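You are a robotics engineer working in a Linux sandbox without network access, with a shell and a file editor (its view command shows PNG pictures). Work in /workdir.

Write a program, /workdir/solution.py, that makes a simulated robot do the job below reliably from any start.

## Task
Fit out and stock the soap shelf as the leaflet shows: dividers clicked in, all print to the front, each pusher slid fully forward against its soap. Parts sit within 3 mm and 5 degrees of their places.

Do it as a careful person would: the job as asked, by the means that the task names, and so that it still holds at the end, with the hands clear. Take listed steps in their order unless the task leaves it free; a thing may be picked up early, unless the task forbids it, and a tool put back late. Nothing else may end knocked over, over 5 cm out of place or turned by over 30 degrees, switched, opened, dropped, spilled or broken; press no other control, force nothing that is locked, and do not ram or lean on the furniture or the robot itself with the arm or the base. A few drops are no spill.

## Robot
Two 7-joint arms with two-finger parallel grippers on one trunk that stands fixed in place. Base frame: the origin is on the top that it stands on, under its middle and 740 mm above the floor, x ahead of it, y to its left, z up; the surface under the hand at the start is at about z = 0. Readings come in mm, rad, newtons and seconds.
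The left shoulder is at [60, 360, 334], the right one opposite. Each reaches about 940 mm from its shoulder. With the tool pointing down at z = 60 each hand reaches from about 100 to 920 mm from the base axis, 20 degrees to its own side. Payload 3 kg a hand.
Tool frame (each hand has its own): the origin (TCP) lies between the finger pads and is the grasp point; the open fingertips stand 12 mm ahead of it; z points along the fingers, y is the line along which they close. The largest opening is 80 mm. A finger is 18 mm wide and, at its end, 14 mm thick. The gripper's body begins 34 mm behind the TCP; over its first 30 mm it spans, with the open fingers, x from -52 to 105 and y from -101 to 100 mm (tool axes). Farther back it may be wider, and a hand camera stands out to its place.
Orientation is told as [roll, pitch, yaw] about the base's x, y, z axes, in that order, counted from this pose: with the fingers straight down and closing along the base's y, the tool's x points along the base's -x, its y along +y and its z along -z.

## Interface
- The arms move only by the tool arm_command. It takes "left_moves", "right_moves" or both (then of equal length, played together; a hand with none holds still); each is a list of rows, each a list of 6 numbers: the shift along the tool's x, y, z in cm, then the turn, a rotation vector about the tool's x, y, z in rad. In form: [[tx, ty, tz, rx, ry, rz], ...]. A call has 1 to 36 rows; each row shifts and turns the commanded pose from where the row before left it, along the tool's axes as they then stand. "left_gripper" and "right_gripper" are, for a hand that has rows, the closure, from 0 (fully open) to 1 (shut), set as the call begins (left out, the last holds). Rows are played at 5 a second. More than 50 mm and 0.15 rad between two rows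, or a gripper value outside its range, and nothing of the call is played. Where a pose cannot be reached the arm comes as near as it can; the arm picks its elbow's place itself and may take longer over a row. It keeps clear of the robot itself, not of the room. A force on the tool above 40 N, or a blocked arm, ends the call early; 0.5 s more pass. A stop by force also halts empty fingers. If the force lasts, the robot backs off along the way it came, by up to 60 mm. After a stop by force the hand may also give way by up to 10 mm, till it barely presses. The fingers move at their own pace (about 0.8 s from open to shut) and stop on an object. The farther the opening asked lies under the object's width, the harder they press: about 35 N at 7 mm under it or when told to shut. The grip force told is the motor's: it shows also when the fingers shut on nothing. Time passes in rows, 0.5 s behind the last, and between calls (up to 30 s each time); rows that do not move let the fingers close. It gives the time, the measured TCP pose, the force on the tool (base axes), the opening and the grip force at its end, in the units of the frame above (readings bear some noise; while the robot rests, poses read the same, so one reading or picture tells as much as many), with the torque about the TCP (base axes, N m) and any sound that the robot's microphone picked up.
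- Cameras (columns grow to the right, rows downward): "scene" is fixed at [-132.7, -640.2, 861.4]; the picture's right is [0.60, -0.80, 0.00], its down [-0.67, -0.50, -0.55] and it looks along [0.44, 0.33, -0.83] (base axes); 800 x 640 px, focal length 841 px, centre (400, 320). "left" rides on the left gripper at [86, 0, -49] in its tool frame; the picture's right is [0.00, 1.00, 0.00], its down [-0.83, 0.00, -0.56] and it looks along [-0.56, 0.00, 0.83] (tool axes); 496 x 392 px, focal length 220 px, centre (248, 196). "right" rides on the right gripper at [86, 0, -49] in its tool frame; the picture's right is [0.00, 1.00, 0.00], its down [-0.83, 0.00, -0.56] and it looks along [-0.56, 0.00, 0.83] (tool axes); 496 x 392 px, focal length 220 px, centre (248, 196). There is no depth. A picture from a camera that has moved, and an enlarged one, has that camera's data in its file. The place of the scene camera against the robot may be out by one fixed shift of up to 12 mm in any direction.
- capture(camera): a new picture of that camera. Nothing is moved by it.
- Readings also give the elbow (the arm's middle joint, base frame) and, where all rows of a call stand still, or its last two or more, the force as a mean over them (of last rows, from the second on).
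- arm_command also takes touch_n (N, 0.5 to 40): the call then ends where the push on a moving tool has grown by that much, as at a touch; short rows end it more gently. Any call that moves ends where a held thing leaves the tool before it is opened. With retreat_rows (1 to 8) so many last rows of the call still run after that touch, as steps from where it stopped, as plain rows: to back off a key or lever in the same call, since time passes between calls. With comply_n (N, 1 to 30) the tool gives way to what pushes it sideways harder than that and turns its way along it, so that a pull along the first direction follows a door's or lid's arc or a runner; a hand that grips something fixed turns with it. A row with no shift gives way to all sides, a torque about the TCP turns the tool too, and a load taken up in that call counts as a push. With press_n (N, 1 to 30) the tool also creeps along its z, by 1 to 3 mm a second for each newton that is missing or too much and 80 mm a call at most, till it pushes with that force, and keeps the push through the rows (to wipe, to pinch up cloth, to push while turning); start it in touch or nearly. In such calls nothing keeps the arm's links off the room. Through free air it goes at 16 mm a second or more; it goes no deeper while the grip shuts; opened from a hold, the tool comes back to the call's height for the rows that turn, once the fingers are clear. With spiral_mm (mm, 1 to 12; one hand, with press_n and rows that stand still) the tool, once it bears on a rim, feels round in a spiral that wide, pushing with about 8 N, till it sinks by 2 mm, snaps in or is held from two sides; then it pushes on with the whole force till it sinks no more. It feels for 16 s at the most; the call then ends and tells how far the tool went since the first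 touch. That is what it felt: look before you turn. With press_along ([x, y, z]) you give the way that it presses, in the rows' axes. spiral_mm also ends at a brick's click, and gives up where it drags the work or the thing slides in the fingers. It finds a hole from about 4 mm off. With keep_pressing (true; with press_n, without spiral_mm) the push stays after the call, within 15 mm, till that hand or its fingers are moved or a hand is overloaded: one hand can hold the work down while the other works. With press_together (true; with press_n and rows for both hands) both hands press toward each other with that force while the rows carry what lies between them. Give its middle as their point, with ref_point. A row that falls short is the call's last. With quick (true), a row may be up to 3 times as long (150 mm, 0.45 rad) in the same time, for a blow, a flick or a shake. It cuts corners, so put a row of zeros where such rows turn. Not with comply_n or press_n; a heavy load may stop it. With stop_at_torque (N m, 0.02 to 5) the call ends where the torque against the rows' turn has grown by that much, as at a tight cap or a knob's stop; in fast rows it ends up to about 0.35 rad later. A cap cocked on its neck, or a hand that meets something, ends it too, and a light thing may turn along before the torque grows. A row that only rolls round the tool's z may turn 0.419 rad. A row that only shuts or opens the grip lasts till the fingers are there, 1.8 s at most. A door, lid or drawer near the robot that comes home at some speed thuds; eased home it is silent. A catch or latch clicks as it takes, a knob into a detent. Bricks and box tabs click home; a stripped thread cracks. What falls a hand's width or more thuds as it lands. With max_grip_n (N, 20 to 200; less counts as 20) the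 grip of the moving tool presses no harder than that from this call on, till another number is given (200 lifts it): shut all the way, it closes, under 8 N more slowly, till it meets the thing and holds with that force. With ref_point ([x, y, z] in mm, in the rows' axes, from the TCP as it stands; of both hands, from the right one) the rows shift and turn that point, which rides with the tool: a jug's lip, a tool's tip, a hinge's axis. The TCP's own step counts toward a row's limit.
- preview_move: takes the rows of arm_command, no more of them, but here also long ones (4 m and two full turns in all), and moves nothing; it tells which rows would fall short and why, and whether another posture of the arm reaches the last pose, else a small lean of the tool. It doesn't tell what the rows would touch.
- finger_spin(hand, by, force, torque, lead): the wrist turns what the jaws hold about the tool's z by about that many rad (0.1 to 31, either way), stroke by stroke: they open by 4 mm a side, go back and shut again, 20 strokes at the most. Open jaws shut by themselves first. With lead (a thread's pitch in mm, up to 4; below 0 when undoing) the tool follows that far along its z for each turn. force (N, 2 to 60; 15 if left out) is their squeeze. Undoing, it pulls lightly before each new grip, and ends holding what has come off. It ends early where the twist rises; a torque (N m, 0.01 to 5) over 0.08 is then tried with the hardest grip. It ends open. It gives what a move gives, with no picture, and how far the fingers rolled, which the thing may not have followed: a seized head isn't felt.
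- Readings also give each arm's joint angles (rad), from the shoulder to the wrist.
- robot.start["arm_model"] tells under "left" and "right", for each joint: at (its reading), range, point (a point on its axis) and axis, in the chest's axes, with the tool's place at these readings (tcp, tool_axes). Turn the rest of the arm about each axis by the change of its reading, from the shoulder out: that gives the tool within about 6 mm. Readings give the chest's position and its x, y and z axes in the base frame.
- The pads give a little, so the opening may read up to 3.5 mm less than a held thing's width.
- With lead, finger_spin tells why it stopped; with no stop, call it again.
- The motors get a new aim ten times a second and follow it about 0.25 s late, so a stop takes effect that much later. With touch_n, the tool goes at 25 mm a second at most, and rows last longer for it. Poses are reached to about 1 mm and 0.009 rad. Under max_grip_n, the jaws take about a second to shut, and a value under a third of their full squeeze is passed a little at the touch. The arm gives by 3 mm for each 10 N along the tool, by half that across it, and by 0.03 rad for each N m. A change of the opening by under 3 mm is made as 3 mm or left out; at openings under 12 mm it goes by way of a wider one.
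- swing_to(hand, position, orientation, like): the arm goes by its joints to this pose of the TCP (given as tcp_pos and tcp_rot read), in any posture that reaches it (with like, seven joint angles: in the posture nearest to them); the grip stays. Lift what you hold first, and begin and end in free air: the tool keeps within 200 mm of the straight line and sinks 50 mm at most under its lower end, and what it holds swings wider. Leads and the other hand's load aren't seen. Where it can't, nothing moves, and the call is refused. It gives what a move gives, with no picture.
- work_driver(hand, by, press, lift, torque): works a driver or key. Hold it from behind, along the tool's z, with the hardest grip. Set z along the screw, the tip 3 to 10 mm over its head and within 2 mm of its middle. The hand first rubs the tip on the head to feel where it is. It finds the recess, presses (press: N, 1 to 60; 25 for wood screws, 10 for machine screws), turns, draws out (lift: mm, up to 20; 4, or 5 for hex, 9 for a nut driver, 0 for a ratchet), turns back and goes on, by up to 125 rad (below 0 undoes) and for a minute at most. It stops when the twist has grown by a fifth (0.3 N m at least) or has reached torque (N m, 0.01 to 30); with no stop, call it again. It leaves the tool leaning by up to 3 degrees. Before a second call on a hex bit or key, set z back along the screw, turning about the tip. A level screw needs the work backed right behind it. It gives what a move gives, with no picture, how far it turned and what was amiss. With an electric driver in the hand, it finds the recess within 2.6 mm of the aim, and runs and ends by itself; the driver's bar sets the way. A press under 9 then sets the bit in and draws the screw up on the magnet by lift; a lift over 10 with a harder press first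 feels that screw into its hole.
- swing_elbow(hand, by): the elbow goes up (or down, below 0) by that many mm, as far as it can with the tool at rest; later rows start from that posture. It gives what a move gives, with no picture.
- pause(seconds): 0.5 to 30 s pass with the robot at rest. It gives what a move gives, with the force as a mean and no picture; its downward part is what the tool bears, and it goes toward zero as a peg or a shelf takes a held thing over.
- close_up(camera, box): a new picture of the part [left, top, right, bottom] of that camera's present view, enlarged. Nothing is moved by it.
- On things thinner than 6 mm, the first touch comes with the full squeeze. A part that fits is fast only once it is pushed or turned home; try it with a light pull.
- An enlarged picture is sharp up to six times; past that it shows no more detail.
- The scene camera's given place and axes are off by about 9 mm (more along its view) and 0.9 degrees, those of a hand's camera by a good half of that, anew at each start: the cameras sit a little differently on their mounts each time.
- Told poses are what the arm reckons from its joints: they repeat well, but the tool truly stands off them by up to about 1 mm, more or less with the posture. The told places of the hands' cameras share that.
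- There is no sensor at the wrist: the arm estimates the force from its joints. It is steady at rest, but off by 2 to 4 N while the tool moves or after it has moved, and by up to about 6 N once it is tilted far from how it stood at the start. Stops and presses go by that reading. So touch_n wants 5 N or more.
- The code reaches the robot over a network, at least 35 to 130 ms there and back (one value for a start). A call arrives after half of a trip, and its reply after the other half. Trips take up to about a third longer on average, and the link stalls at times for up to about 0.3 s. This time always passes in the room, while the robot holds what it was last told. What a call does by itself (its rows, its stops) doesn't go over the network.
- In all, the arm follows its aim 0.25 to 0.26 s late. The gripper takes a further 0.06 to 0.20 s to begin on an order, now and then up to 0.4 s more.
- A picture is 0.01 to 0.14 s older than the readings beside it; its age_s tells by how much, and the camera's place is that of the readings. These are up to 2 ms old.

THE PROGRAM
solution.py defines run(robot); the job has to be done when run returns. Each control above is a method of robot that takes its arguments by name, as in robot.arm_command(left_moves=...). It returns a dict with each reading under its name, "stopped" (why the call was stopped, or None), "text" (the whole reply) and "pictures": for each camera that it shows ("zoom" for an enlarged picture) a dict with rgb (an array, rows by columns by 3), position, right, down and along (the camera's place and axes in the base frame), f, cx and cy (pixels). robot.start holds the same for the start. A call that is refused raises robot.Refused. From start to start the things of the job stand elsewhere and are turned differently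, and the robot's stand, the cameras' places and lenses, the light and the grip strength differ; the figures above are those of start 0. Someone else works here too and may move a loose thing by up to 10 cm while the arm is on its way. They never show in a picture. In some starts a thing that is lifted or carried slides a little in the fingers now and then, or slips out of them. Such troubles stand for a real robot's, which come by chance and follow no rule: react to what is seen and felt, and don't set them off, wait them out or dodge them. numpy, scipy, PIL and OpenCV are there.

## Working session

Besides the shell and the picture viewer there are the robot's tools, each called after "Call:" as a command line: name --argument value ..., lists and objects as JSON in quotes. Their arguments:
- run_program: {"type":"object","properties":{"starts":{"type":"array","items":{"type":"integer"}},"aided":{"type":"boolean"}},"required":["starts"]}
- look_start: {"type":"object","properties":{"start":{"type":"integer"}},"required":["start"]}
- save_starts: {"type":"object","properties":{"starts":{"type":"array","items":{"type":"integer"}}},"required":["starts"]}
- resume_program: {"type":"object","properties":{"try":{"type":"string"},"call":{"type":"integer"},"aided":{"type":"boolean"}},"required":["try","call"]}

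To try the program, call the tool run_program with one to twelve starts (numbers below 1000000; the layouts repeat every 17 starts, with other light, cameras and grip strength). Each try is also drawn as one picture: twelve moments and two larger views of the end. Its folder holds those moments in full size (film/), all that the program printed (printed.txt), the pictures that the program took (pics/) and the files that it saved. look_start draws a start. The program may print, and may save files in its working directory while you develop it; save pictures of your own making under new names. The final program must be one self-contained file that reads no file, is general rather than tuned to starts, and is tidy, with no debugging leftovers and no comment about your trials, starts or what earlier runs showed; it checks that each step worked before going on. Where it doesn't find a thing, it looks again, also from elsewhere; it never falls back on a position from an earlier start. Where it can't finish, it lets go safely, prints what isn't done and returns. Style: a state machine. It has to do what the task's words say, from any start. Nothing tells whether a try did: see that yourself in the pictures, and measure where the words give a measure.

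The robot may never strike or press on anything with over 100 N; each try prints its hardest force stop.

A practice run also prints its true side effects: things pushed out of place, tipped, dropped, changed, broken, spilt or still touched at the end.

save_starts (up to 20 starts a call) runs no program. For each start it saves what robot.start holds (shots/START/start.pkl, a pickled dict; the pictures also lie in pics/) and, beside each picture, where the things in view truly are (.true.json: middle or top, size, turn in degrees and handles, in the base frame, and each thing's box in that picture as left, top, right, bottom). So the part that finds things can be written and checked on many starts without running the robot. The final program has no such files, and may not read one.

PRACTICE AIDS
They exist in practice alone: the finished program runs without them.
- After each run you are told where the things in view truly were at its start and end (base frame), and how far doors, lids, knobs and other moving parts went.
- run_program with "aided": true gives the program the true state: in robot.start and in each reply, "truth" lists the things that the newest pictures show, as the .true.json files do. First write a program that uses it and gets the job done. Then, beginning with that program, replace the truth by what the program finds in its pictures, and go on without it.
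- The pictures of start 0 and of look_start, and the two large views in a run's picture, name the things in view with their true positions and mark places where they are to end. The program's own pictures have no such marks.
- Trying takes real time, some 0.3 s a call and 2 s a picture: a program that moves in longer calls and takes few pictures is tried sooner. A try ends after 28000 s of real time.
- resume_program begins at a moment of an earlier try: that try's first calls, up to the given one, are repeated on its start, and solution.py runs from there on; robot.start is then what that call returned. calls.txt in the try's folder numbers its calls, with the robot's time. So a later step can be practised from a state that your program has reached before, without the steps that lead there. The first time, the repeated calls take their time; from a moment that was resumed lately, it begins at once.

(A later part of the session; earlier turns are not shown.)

View /workdir/v/a.png

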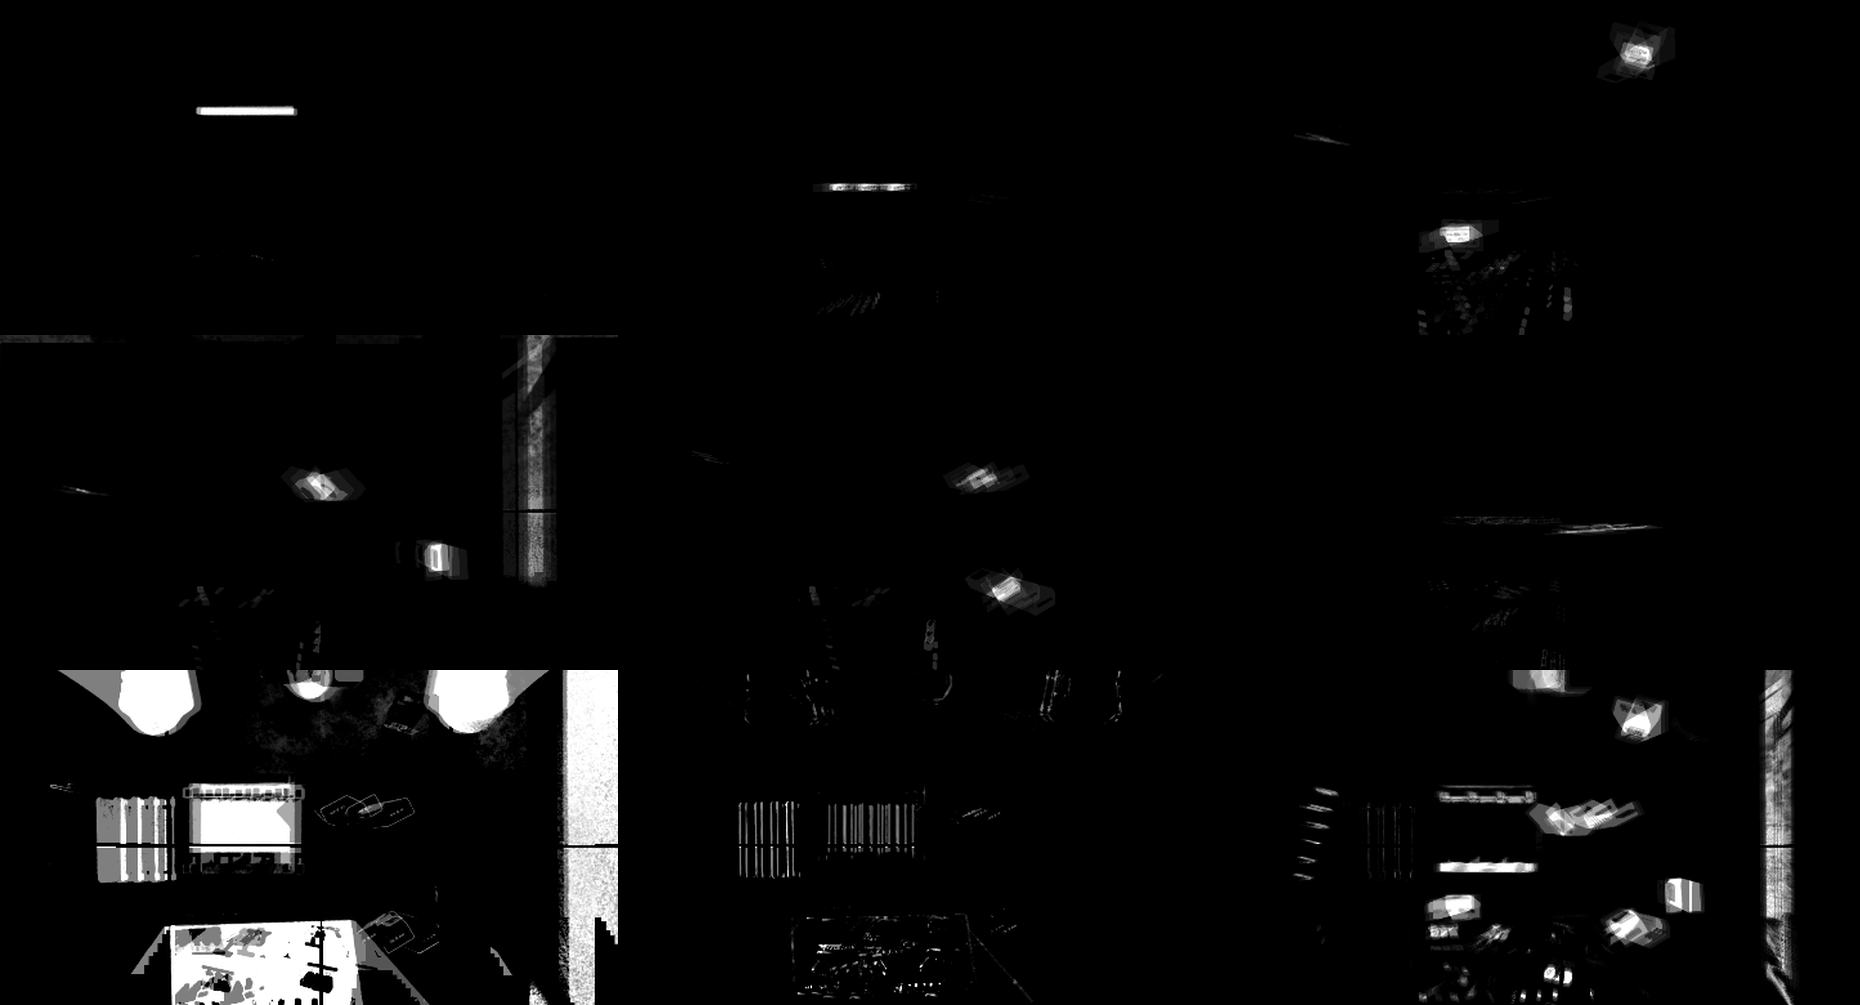

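```bash
cd /workdir; ls; wc -l src/* dev/*
```

```text
c1.py
c2.py
c3.py
c4.py
dev
e1.py
e2.py
e3.py
k1.py
k2.py
kin.py
lib0.py
m1.py
m2.py
met.py
mont.py
pics
runs
shots
solution.py
src
start0
v
   12 src/00_head.py
  110 src/10_geometry.py
  115 src/20_chain.py
   96 src/30_shapes.py
  296 src/40_vision.py
   18 dev/mont.py
   26 dev/off.py
    8 dev/t1.py
   26 dev/t2.py
  707 total
```

```bash
cd /workdir; cat src/00_head.py src/10_geometry.py src/20_chain.py
```

```text
"""Fit out and stock the soap shelf as its leaflet shows.

Lengths are in mm, poses are 4 x 4 matrices in the base frame. Every thing has its origin in the
middle of its foot, z up, and its print (if any) on the side that faces its own -x.
"""
import itertools

import cv2
import numpy as np
from scipy import ndimage
from scipy.spatial.transform import Rotation


# ---------------------------------------------------------------------------------- geometry

X, Y, Z = np.eye(3)
FINGERS_DOWN = np.diag([-1.0, 1.0, -1.0, 1.0])


def unit(v):
    return v / np.linalg.norm(v, axis=-1, keepdims=True)


def turn(axis, angle):
    """Rotation matrices about a unit axis, for one angle or an array of them."""
    k = np.cross(np.eye(3), axis)
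    a = np.asarray(angle, float)[..., None, None]
    return np.eye(3) + np.sin(a) * k + (1 - np.cos(a)) * (k @ k)


def times(matrices, vectors):
    return (matrices @ vectors[..., None])[..., 0]


def frame(x=0.0, y=0.0, z=0.0, yaw=0.0, pitch=0.0, roll=0.0):
    pose = np.eye(4)
    pose[:3, :3] = turn(Z, yaw) @ turn(Y, pitch) @ turn(X, roll)
    pose[:3, 3] = x, y, z
    return pose


def nudge(step):
    """The pose of a shift and a rotation vector."""
    pose = np.eye(4)
    pose[:3, :3] = cv2.Rodrigues(np.asarray(step[3:6], float))[0]
    pose[:3, 3] = step[:3]
    return pose


def step_of(pose):
    return np.r_[pose[:3, 3], Rotation.from_matrix(pose[:3, :3]).as_rotvec()]


def inverse(pose):
    out = np.eye(4)
    out[:3, :3] = pose[:3, :3].T
    out[:3, 3] = -pose[:3, :3].T @ pose[:3, 3]
    return out


def apply(pose, points):
    return np.asarray(points, float) @ pose[:3, :3].T + pose[:3, 3]


def between(a, b, share):
    pose = a @ nudge(np.r_[0, 0, 0, step_of(inverse(a) @ b)[3:] * share])
    pose[:3, 3] += (b[:3, 3] - a[:3, 3]) * share
    return pose


def raised(pose, dz):
    return frame(z=dz) @ pose


def yaw_of(pose):
    return np.arctan2(pose[1, 0], pose[0, 0])


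def apart(a, b):
    """Distance and angle between two poses."""
    step = step_of(inverse(a) @ b)
    return np.linalg.norm(step[:3]), np.linalg.norm(step[3:])


def orthonormal(matrix):
    u, _, vt = np.linalg.svd(matrix)
    return u @ vt


def ramp(value, nothing, full):
    return np.clip((value - nothing) / (full - nothing), 0, 1)


class Solids:
    """Blocks (x0, x1, y0, y1, z0, z1), each given with the pose of its frame."""

    def __init__(self, posed_blocks):
        poses = np.array([inverse(pose) for pose, _ in posed_blocks], np.float32)
        blocks = np.array([block for _, block in posed_blocks], np.float32)
        self.rot = poses[:, :3, :3].reshape(-1, 3).T
        self.shift = (poses[:, :3, 3] - (blocks[:, 0::2] + blocks[:, 1::2]) / 2)
        self.half = (blocks[:, 1::2] - blocks[:, 0::2]) / 2

    def local(self, points):
        flat = np.asarray(points, np.float32) @ self.rot
        return flat.reshape(*flat.shape[:-1], -1, 3) + self.shift

    def distance(self, points):
        """Signed distance of each point from the nearest block."""
        x, y, z = np.moveaxis(abs(self.local(points)) - self.half, -1, 0)
        outside = np.maximum(x, 0) ** 2 + np.maximum(y, 0) ** 2 + np.maximum(z, 0) ** 2
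        return (np.sqrt(outside) + np.minimum(np.maximum(np.maximum(x, y), z), 0)).min(-1)

    def hide(self, points, eye):
        """Which of the points cannot be seen from the eye."""
        start = self.local(points)
        ray = self.local(eye) - start
        ray[abs(ray) < 1e-6] = 1e-6
        a, b = (0.3 - self.half - start) / ray, (self.half - 0.3 - start) / ray
        enter, leave = np.minimum(a, b).max(-1), np.maximum(a, b).min(-1)
        return ((leave > np.maximum(enter, 0)) & (enter < 1)).any(-1)


# -------------------------------------------------------------------------------- kinematics

def angle_about(axis, a, b):
    return np.arctan2(np.cross(a, b) @ axis, (a * b).sum(-1) - (a @ axis) * (b @ axis))


def two_turns(outer, inner, a, b, branch):
    """Angles about two crossing axes that carry the vectors a to b; NaN where there are none."""
    c = outer @ inner
    p, q = b @ outer, a @ inner
    u, v = (p - c * q) / (1 - c * c), (q - c * p) / (1 - c * c)
    w2 = ((a * a).sum(-1) - u * u - v * v - 2 * u * v * c) / (1 - c * c)
    w = branch * np.sqrt(np.where(w2 >= 0, w2, np.nan))
    middle = u[:, None] * outer + v[:, None] * inner + w[:, None] * np.cross(outer, inner)
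    return angle_about(outer, middle, b), angle_about(inner, a, middle)


class Chain:
    """One arm's joints, and its links as a set of balls. Works on many postures at once."""

    def __init__(self, start, side):
        model = start['arm_model'][side]
        chest = np.array(start['chest axes'], float).T
        origin = np.array(start['chest position'], float)
        self.at = np.array(model['at'])
        self.low, self.high = np.array(model['range']).T
        self.point = np.array(model['point']) @ chest.T + origin
        self.axis = unit(np.array(model['axis']) @ chest.T)
        self.tool = np.eye(4)
        self.tool[:3, :3] = orthonormal(chest @ np.array(model['tool_axes']).T)
        self.tool[:3, 3] = chest @ model['tcp'] + origin
        self.shoulder = self.point[1]
        s, e, w, f, a = self.point[1], self.point[3], self.point[4], self.point[6], self.axis
        balls = [(0, s - 72 * a[1], 58), (0, s - 40 * a[1] - 75 * Z, 58),
                 (1, s + 72 * a[1], 58), (1, s + 40 * a[1] + 75 * a[2], 58),
                 (1, s + 160 * a[2], 58), (2, s + 240 * a[2], 60),
                 (2, e + 55 * a[3], 58), (3, e - 55 * a[3], 58), (3, w - 300 * a[4], 60),
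                 (4, w - 230 * a[4], 56), (4, w - 160 * a[4] + 55 * a[5], 48),
                 (4, w - 85 * a[4] + 85 * a[5], 42), (4, w + 80 * a[5], 52), (4, w, 52),
                 (5, f - 140 * a[6], 50), (5, f - 90 * a[6], 47), (6, f - 38 * a[6], 47)]
        self.ball_link = np.array([b[0] for b in balls])
        self.ball_centre = np.array([b[1] for b in balls])
        self.ball_radius = np.array([b[2] for b in balls], float)

    def links(self, q):
        """How each link has moved since the model's posture: rotations and shifts."""
        rot, shift = np.tile(np.eye(3), (len(q), 1, 1)), np.zeros((len(q), 3))
        rots, shifts = [], []
        for j in range(7):
            joint = turn(self.axis[j], q[:, j] - self.at[j])
            shift = shift + times(rot, self.point[j] - joint @ self.point[j])
            rot = rot @ joint
            rots.append(rot)
            shifts.append(shift)
        return np.stack(rots, 1), np.stack(shifts, 1)

    def tool_pose(self, q):
        rot, shift = self.links(q[None])
        pose = np.eye(4)
        pose[:3, :3], pose[:3, 3] = rot[0, 6], shift[0, 6]
        return pose @ self.tool

    def balls(self, q, on_tool):
        """Centres and radii of the arm's balls, followed by those given in the tool frame."""
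        rot, shift = self.links(q)
        link = np.r_[self.ball_link, np.full(len(on_tool), 6)]
        centre = np.r_[self.ball_centre, apply(self.tool, on_tool[:, :3])]
        return times(rot[:, link], centre) + shift[:, link], np.r_[self.ball_radius, on_tool[:, 3]]

    def solve(self, pose, count=72):
        """All postures that reach a pose, for so many angles of the last joint."""
        s, e, w, k = self.point[1], self.point[3], self.point[4], self.axis
        last = np.linspace(self.low[6], self.high[6], count) - self.at[6]
        moved = pose @ inverse(self.tool)
        undo = turn(k[6], -last)
        rot = moved[:3, :3] @ undo
        shift = apply(moved, self.point[6] - undo @ self.point[6])
        fore, upper = w - e, s - e
        cos = fore @ fore + upper @ upper - ((rot @ w + shift - s) ** 2).sum(1)
        cos /= 2 * np.linalg.norm(fore) * np.linalg.norm(upper)
        t4 = angle_about(k[3], fore, upper) - np.arccos(np.where(abs(cos) <= 1, cos, np.nan))
        elbow = turn(k[3], t4)
        found = []
        for wrist, shoulder in itertools.product((1, -1), repeat=2):
            t5, t6 = two_turns(k[4], k[5], times(rot.swapaxes(1, 2), s - shift) - w,
                               times(elbow.swapaxes(1, 2), upper) - fore, wrist)
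            arm = rot @ (elbow @ turn(k[4], t5) @ turn(k[5], t6)).swapaxes(1, 2)
            t1, t2 = two_turns(k[0], k[1], np.tile(k[2], (count, 1)), arm @ k[2], shoulder)
            rest = (turn(k[0], t1) @ turn(k[1], t2)).swapaxes(1, 2) @ arm
            t3 = angle_about(k[2], k[3], rest @ k[3])
            found.append(np.column_stack([t1, t2, t3, t4, t5, t6, last]) + self.at)
        q = np.concatenate(found)
        q = q[np.isfinite(q).all(1)]
        middle = (self.low + self.high) / 2
        q = (q - middle + np.pi) % (2 * np.pi) - np.pi + middle
        return q[self.slack(q).min(1) > 0]

    def slack(self, q):
        return np.minimum(q - self.low, self.high - q)

    def follow(self, q, pose):
        """The postures that rows lead to from q, by the least motion, and which of them arrive."""
        for _ in range(3):
            rot, shift = self.links(q)
            tip = rot[:, 6] @ self.tool[:3, 3] + shift[:, 6]
            off = pose[:3, :3] @ (rot[:, 6] @ self.tool[:3, :3]).swapaxes(1, 2)
            error = np.c_[(pose[:3, 3] - tip) / 1000, Rotation.from_matrix(off).as_rotvec()]
            axes = times(rot, self.axis)
            levers = tip[:, None] - times(rot, self.point) - shift
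            jac = np.concatenate([np.cross(axes, levers) / 1000, axes], 2)
            square = jac.swapaxes(1, 2) @ jac + 1e-5 * np.eye(6)
            q = q + (jac @ np.linalg.solve(square, error[..., None]))[..., 0]
        return q, abs(error).max(1) < 1e-3
```

```bash
cd /workdir; cat src/30_shapes.py src/40_vision.py
```

```text
# ------------------------------------------------------------------------ the things of the job

FLAVOURS = ('rose', 'lemon', 'ocean')
LANE_Y = {'rose': 66.0, 'lemon': 0.0, 'ocean': -66.0}
DIVIDER_Y = (99.0, 33.0, -33.0, -99.0)
STOP_X, TICKET_X, SIGN_X = -77.3, -116.1, 83.0
LANE_FRONT = -72.0                 # where the first box of a lane stands against the rail
PUSHER_HOME = 50.0                 # the face of a pusher that is drawn back
STORED_Z, SEAT_Z = 4.0, 12.0       # the foot of a part in its holder, and in the shelf
RUNNER_Z, STRIP_Z, RAIL_Z = 17.0, 23.0, 27.0


def outline(x0, x1, y0, y1, z):
    corners = [(x0, y0, z), (x1, y0, z), (x1, y1, z), (x0, y1, z)]
    return list(zip(corners, corners[1:] + corners[:1]))


def opening(x, y, length, width, z):
    return outline(x - length / 2, x + length / 2, y - width / 2, y + width / 2, z)


def block_edges(x0, x1, y0, y1, z0, z1):
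    posts = [((x, y, z0), (x, y, z1)) for x in (x0, x1) for y in (y0, y1)]
    return outline(x0, x1, y0, y1, z0) + outline(x0, x1, y0, y1, z1) + posts


class Shape:
    """Blocks that fill a thing, and points along the edges by which it is recognised."""

    def __init__(self, blocks, edges=None, spacing=2.0):
        self.blocks = blocks
        self.low = np.min(blocks, 0)[0::2].astype(float)
        self.high = np.max(blocks, 0)[1::2].astype(float)
        self.height = self.high[2]
        points, ways = [], []
        for a, b in np.array(edges or sum((block_edges(*b) for b in blocks), []), float):
            count = max(2, int(np.linalg.norm(b - a) / spacing))
            points.append(a + (b - a) * np.linspace(0, 1, count + 2)[1:-1, None])
            ways.append(np.tile(unit(b - a), (count, 1)))
        self.points, self.ways = np.concatenate(points), np.concatenate(ways)

    def balls(self):
        """Small balls (x, y, z, radius) that stand in for the thing while it is carried."""
        axes = [np.linspace(lo + 3, hi - 3, int((hi - lo) / 45) + 2) if hi - lo > 14 else [0.0]
                for lo, hi in zip(self.low, self.high)]
        grid = np.array(list(itertools.product(*axes)))
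        grid = grid[Solids([(np.eye(4), b) for b in self.blocks]).distance(grid) < 1]
        return np.c_[grid, np.full(len(grid), 4.0)]


def shelf_shape():
    blocks = [(-94, -72, -112, 112, 0, RAIL_Z), (72, 94, -112, 112, 0, RAIL_Z),
              (-125, -108, -112, 112, 0, STRIP_Z), (-125, 94, -112, 112, 0, SEAT_Z)]
    edges = sum((outline(*b[:4], b[5]) for b in blocks[:3]), [])
    edges += opening(SIGN_X, 0, 4.45, 45.2, RAIL_Z)
    for x, y in itertools.product((-83, 83), DIVIDER_Y):
        edges += opening(x, y, 14.9, 12.8, RAIL_Z)
    for y in LANE_Y.values():
        edges += opening(STOP_X, y, 4.45, 45.2, RAIL_Z) + opening(TICKET_X, y, 4.15, 53.6, STRIP_Z)
    return Shape(blocks, edges, 2.5)


def divider_shape():
    pegs = [(x - 7, x + 7, -6, 6, 0, 19) for x in (-83, 83)]
    edges = outline(-82, 82, -1.5, 1.5, 52)[0::2] + sum((block_edges(*p) for p in pegs), [])
    edges += [((x, y, 19), (x, y, 44)) for x in (-90, 90) for y in (-1.5, 1.5)]
    return Shape([(-90, 90, -1.5, 1.5, 15, 52), (-72, 72, -1.5, 1.5, 2, 16)] + pegs, edges, 1.5)


def sign_shape():
    stem, bar = (-1.5, 1.5, -22, 22, 0, 103), (-1.5, 1.5, -100, 100, 103, 155)
    return Shape([stem, bar])


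SHELF = shelf_shape()
DIVIDER = divider_shape()
SIGN = sign_shape()
STOP = Shape([(-1.5, 1.5, -22, 22, 0, 46)], spacing=1.0)
TICKET = Shape([(-1.5, 1.5, -26, 26, 0, 33)], spacing=1.0)
BOX = Shape([(-16, 16, -29, 29, 0, 88)])
PUSHER = Shape([(0, 4, -21.5, 21.5, 0, 62), (4, 18, -6, 6, 0, 60)])
HOLDER = Shape([(-115, 115, -36, 36, 0, 16)])
RACK = Shape([(-95, -72, -70, 70, 0, 12), (72, 95, -70, 70, 0, 12)])
STAND = Shape([(-30, 30, -50, 50, 0, 30)])
LEAFLET = Shape([(0, 4, -210, 210, 0, 297)], spacing=6.0)
LEAFLET_LEAN = np.radians(27)


class Thing:
    def __init__(self, name, shape, paint, pose):
        self.name, self.shape, self.paint, self.pose = name, shape, paint, pose

    def blocks(self):
        return [(self.pose, block) for block in self.shape.blocks]


# ------------------------------------------------------------------------------------ vision

TABLE_TINT = np.array([0.08, -0.2, 0.0], np.float32)
PAINTS = {   # from log(red / green), log(blue / green) and log brightness against the table
    'green': lambda u, v, l: ramp(u, -0.08, -0.16) * ramp(u, -0.5, -0.4) * ramp(v, -0.3, -0.45),
    'lemon': lambda u, v, l: (ramp(v, -0.5, -0.8) * ramp(u, -0.03, 0.04)
                              * ramp(u + 0.085 * v, 0.15, 0.09)),
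    'rose': lambda u, v, l: ramp(u, 0.15, 0.3) * ramp(v, -0.15, -0.05),
    'ocean': lambda u, v, l: ramp(v - u, 0.42, 0.58),
    'orange': lambda u, v, l: ramp(u, 0.42, 0.55) * ramp(v, -0.42, -0.52),
    'red': lambda u, v, l: ramp(u, 0.4, 0.6) * ramp(v, -0.55, -0.45) * ramp(v, -0.08, -0.17),
    'white': lambda u, v, l: ramp(np.hypot(u + 0.02, v - 0.03), 0.2, 0.13) * ramp(l, -0.6, -0.4),
    'dark': lambda u, v, l: ramp(l, -0.4, -0.7) * ramp(v - u, -0.3, -0.15) * ramp(v - u, 0.6, 0.45),
}


def log_colours(rgb):
    a = np.log(cv2.GaussianBlur(rgb.astype(np.float32), (0, 0), 0.9) + 6)
    return np.dstack([a[..., 0] - a[..., 1], a[..., 2] - a[..., 1], a.mean(2)])


def sample(image, pixels):
    """Values of an image at an array of pixel positions."""
    flat = pixels.reshape(-1, 2).astype(np.float32)
    padded = np.resize(flat, (len(flat) // 4096 + 1, 4096, 2))
    values = cv2.remap(image, padded, None, cv2.INTER_LINEAR, borderMode=cv2.BORDER_REPLICATE)
    return values.reshape(-1, *image.shape[2:])[:len(flat)].reshape(
        pixels.shape[:-1] + image.shape[2:])


class Camera:
    """What is learnt about one hand camera: its seat on the hand and how it renders the table."""

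    def __init__(self):
        self.drawn = frame(86.0, 0.0, -49.0, pitch=-0.5975) @ frame(yaw=np.pi / 2)
        self.mount = self.drawn.copy()
        self.table = None


class View:
    """One picture of a hand camera, with the pose of the hand and what stood in its way."""

    def __init__(self, picture, camera, tool_position, hands):
        self.camera, self.rgb, self.hands = camera, picture['rgb'], hands
        axes = orthonormal(np.column_stack([picture['right'], picture['down'], picture['along']]))
        self.tool = np.eye(4)
        self.tool[:3, :3], self.tool[:3, 3] = axes @ camera.drawn[:3, :3].T, tool_position
        self.f = picture['f']
        self.centre = np.array([picture['cx'], picture['cy']]) - 0.5
        self.size = np.array(self.rgb.shape[1::-1])
        self.cache = {}

    @property
    def pose(self):
        return self.tool @ self.camera.mount

    def project(self, points):
        """Pixels of points, and whether they lie within the picture."""
        local = apply(inverse(self.pose), points)
        depth = np.maximum(local[..., 2:], 1e-3)
        pixels = local[..., :2] / depth * self.f + self.centre
        return pixels, ((pixels > 3) & (pixels < self.size - 4) & (depth > 15)).all(-1)

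    def sees(self, points, blocks=()):
        pixels, inside = self.project(points)
        inside[inside] = ~Solids(self.hands + list(blocks)).hide(points[inside], self.pose[:3, 3])
        return pixels, inside

    def cue(self, name):
        """A picture of how much each pixel looks like a paint, or one derived from the colours."""
        if name not in self.cache:
            self.cache[name] = self.make_cue(name)
        return self.cache[name]

    def make_cue(self, name):
        if name == 'soft':
            return np.sqrt(cv2.GaussianBlur(self.rgb.astype(np.float32), (0, 0), 0.7) + 4)
        if name == 'tint':
            return log_colours(self.rgb) - self.camera.table + TABLE_TINT
        if name == 'open':
            v, u = np.mgrid[:self.size[1]:8, :self.size[0]:8]
            rays = np.dstack([(np.dstack([u, v]) - self.centre) / self.f, np.ones(u.shape)])
            hidden = Solids(self.hands).hide(apply(self.pose, rays * 300), self.pose[:3, 3])
            hidden = cv2.resize(np.float32(hidden), tuple(map(int, self.size)))
            return np.float32(cv2.dilate(hidden, np.ones((9, 9))) == 0)
        if name == 'ridge':
            light = np.ascontiguousarray(self.cue('tint')[..., 2])
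            peak = cv2.morphologyEx(light, cv2.MORPH_TOPHAT, np.ones((7, 7)))
            return ramp(peak, 0.05, 0.2) * self.cue('white') * ramp(light, -0.1, 0.1)
        if name.startswith('whole '):
            paint = self.cue(name[6:])
            closed = cv2.morphologyEx(paint, cv2.MORPH_CLOSE, np.ones((5, 5)))
            return np.maximum(closed, np.float32(ndimage.binary_fill_holes(closed > 0.4)))
        if name == 'plate':
            return np.maximum.reduce([self.cue(paint) for paint in FLAVOURS + ('dark',)])
        return np.float32(PAINTS[name](*np.moveaxis(self.cue('tint'), -1, 0)))

    def learn_table(self):
        """Take the table's colour from a wide view of it."""
        points = np.mgrid[100:500:10, -600:600:10, 0:1].reshape(3, -1).T.astype(float)
        pixels, seen = self.sees(points)
        self.camera.table = np.median(sample(log_colours(self.rgb), pixels[seen]), 0)


class Ground:
    """A grid over a part of the table, in which upright things are looked for."""

    def __init__(self, x0, x1, y0, y1, cell):
        self.cell = cell
        self.xy = np.moveaxis(np.mgrid[x0:x1:cell, y0:y1:cell], 0, -1).astype(float)

    def column(self, views, cue, heights):
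        """How well each cell could carry a column of that look, judged by all the views."""
        layers = []
        for z in heights:
            points = np.dstack([self.xy, np.full(self.xy.shape[:2], z)])
            total, count = np.zeros((2, *self.xy.shape[:2]), np.float32)
            for view in views:
                pixels, inside = view.project(points)
                clear = sample(view.cue('open'), pixels[inside])
                total[inside] += clear * sample(view.cue(cue), pixels[inside])
                count[inside] += clear
            layers.append(total / np.maximum(count, 1))
        return (np.min(layers, 0) + np.mean(layers, 0)) / 2

    def stencil(self, rectangles, yaw, rim):
        """Weights that reward a footprint and punish the rim around it."""
        reach = int((np.hypot(*abs(np.array(rectangles)).reshape(-1, 2, 2).max((0, 2))) + rim)
                    / self.cell) + 2
        xy = np.moveaxis(np.mgrid[-reach:reach + 1, -reach:reach + 1], 0, -1) * self.cell
        x, y = np.moveaxis(xy @ turn(Z, yaw)[:2, :2], -1, 0)
        out = np.min([np.maximum(np.maximum(x0 - x, x - x1), np.maximum(y0 - y, y - y1))
                      for x0, x1, y0, y1 in rectangles], 0)
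        inner = ramp(out, self.cell / 2, -self.cell / 2)
        outer = ramp(out, rim / 3, rim / 2) * ramp(out, rim + self.cell, rim)
        return np.float32(inner / inner.sum() - outer / outer.sum())

    def spots(self, column, rectangles, rim, yaws, count=1, spacing=30, allowed=None):
        """The places where a footprint fits best, as (score, pose)."""
        best, best_yaw = np.full(column.shape, -1.0), np.zeros(column.shape)
        for yaw in yaws:
            score = cv2.filter2D(column, -1, self.stencil(rectangles, yaw, rim),
                                 borderType=cv2.BORDER_CONSTANT)
            best_yaw[score > best] = yaw
            best = np.maximum(best, score)
        if allowed is not None:
            best[~allowed] = -1
        found = []
        for _ in range(count):
            cell = np.unravel_index(best.argmax(), best.shape)
            found.append((best[cell], frame(*self.xy[cell], 0, best_yaw[cell])))
            best[np.linalg.norm(self.xy - self.xy[cell], axis=-1) < spacing] = -1
        return found

    def clear_of(self, blocks, margin, z=20):
        points = np.dstack([self.xy, np.full(self.xy.shape[:2], z)])
        return Solids(blocks).distance(points) > margin


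class Trace:
    """The edge points of a shape that one view can see, and the picture's edges across them."""

    def __init__(self, view, shape, pose, blocks, pivot):
        self.view = view
        own = [(pose, block) for block in shape.blocks]
        pixels, seen = view.sees(apply(pose, shape.points), own + blocks)
        self.points, self.pixels = shape.points[seen], pixels[seen]
        seat = inverse(view.pose) @ pose
        local = apply(seat, self.points)
        slope = local[:, :2] / local[:, 2:]
        self.scale = view.f / local[:, 2]
        way = shape.ways[seen] @ seat[:3, :3].T
        self.along = unit(way[:, :2] - slope * way[:, 2:] + 1e-9)
        self.across = self.along[:, ::-1] * (-1, 1)
        pull = np.c_[self.across, -(self.across * slope).sum(1)] @ seat[:3, :3]
        pull *= self.scale[:, None]
        self.jacobian = np.c_[pull, np.cross(self.points - pivot, pull)]

    def profile(self, reach, step):
        """Offsets across the edges, in pixels, and the strength of the picture's edges there."""
        offsets = np.arange(-reach, reach + step / 2, step)
        lag = int(round(1 / step))
        wide = np.arange(-reach - 1, reach + 1 + step / 2, step)
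        line = self.pixels[:, None] + wide[:, None] * self.across[:, None]
        values = sum(sample(self.view.cue('soft'), line + k * self.along[:, None])
                     for k in (-1.5, 0, 1.5)) / 3
        return offsets, np.linalg.norm(values[:, 2 * lag:] - values[:, :-2 * lag], axis=2) / 2

    def nearest(self, reach):
        """Offset of the likeliest edge from each point, and whether there is one at all."""
        offsets, strength = self.profile(reach + 1, 0.5)
        middle = strength[:, 1:-1]
        peaks = middle * ((middle >= strength[:, 2:]) & (middle >= strength[:, :-2]))
        best = (np.sqrt(peaks) * np.exp(-(offsets[1:-1] / reach) ** 2)).argmax(1)
        a, b, c = (strength[np.arange(len(best)), best + k] for k in range(3))
        fine = np.clip((a - c) / np.minimum(2 * (a - 2 * b + c), -1e-6), -1, 1)
        return offsets[best + 1] + fine / 2, peaks[np.arange(len(best)), best] > 0.12


def robust_step(jacobian, error, spread, drift, floor=0.3):
    """The change that explains the errors best while the whole change stays within the spread."""
    step = np.zeros(len(spread))
    for _ in range(5):
        rest = error - jacobian @ step
        noise = max(floor, 1.5 * np.median(abs(rest)))
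        weight = 1 / (1 + (rest / noise / 2) ** 2) ** 2 / (3 * noise) ** 2
        normal = jacobian.T @ (jacobian * weight[:, None]) + np.diag(1 / spread ** 2)
        step = np.linalg.solve(normal, jacobian.T @ (weight * error) - drift / spread ** 2)
    return step


class Fit:
    """The pose near a guess at which a shape's edges lie on those of the pictures.

    The spread tells how far off the guess may be: three shifts and three turns in the shape's
    axes, about the pivot. Support is the share of visible edge points that found their edge.
    """

    def __init__(self, views, shape, guess, spread, blocks=(), pivot=(0, 0, 0)):
        self.views, self.shape, self.guess = views, shape, guess
        self.blocks, self.pivot = list(blocks), np.array(pivot, float)
        self.spread = np.maximum(np.array(spread, float), 1e-5)
        self.change, self.support, self.marks = np.zeros(6), 0.0, []
        if self.traces():
            self.search()
            for reach in (3, 2, 2):
                self.refine(reach)

    @property
    def pose(self):
        return self.guess @ frame(*self.pivot) @ nudge(self.change) @ frame(*-self.pivot)

    def traces(self):
        traces = [Trace(v, self.shape, self.pose, self.blocks, self.pivot) for v in self.views]
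        traces = [t for t in traces if len(t.points)]
        return traces if sum(len(t.points) for t in traces) > 12 else []

    def search(self):
        random, width = np.random.default_rng(0), self.spread
        for _ in range(4):
            traces = self.traces()
            if not traces:
                return
            jacobian = np.concatenate([t.jacobian for t in traces])
            swing = np.sqrt(((jacobian * width) ** 2).sum(1))
            if np.median(swing) < 1.5:
                return
            reach = int(min(1.5 * swing.max(), 150)) + 2
            strength = np.concatenate([t.profile(reach, 1)[1] for t in traces])
            keep = random.permutation(len(strength))[:500]
            worth = np.tanh(strength[keep] / 0.4)
            blur = max(1.0, np.median(swing) / 9)
            worth = ndimage.gaussian_filter1d(
                ndimage.maximum_filter1d(worth, 2 * int(blur / 2) + 1), blur / 2)
            tries = random.uniform(-1, 1, (3000, 6)) * width
            tries[0] = 0
            tries = np.clip(self.change + tries, -self.spread, self.spread) - self.change
            index = np.clip(np.rint(tries @ jacobian[keep].T) + reach, 0, 2 * reach).astype(int)
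            self.change += tries[worth[np.arange(len(keep)), index].mean(1).argmax()]
            width = width * 0.35

    def refine(self, reach):
        traces = self.traces()
        found = [t.nearest(reach) for t in traces]
        if sum(good.sum() for _, good in found) < 8:
            self.support = 0.0
            return
        self.marks = [(t.view, t.points[good], t.across[good],
                       t.pixels[good] + offset[good, None] * t.across[good])
                      for t, (offset, good) in zip(traces, found)]
        jacobian = np.concatenate([t.jacobian for t in traces])
        offset, good = (np.concatenate(part) for part in zip(*found))
        step = robust_step(jacobian[good], offset[good], self.spread / 2, self.change)
        self.change += step
        self.support = np.mean(good & (abs(offset - jacobian @ step) < 1.3))


def calibrate(camera, shelf, marks):
    """Settle the camera's seat and the shelf's pose on edge marks from several hand poses."""
    spread = np.array([4, 4, 4, 0.01, 0.01, 0.01, 30, 30, 0.3, 0.2])

    def errors(x):
        camera.mount = camera.drawn @ nudge(x[:6])
        pose = shelf @ frame(*x[6:])
        return np.concatenate([((pixels - view.project(apply(pose, points))[0]) * across).sum(1)
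                               for view, points, across, pixels in marks])

    x = np.r_[step_of(inverse(camera.drawn) @ camera.mount), 0, 0, -shelf[2, 3], 0]
    shelf, x[8] = raised(shelf, -shelf[2, 3]), 0
    for _ in range(3):
        error = errors(x)
        jacobian = np.column_stack([(error - errors(x + d)) / 1e-4 for d in np.eye(10) * 1e-4])
        x += robust_step(jacobian / 3, error / 3, spread, x, floor=0.6)
    return shelf @ frame(*x[6:]), np.median(abs(errors(x)))
```

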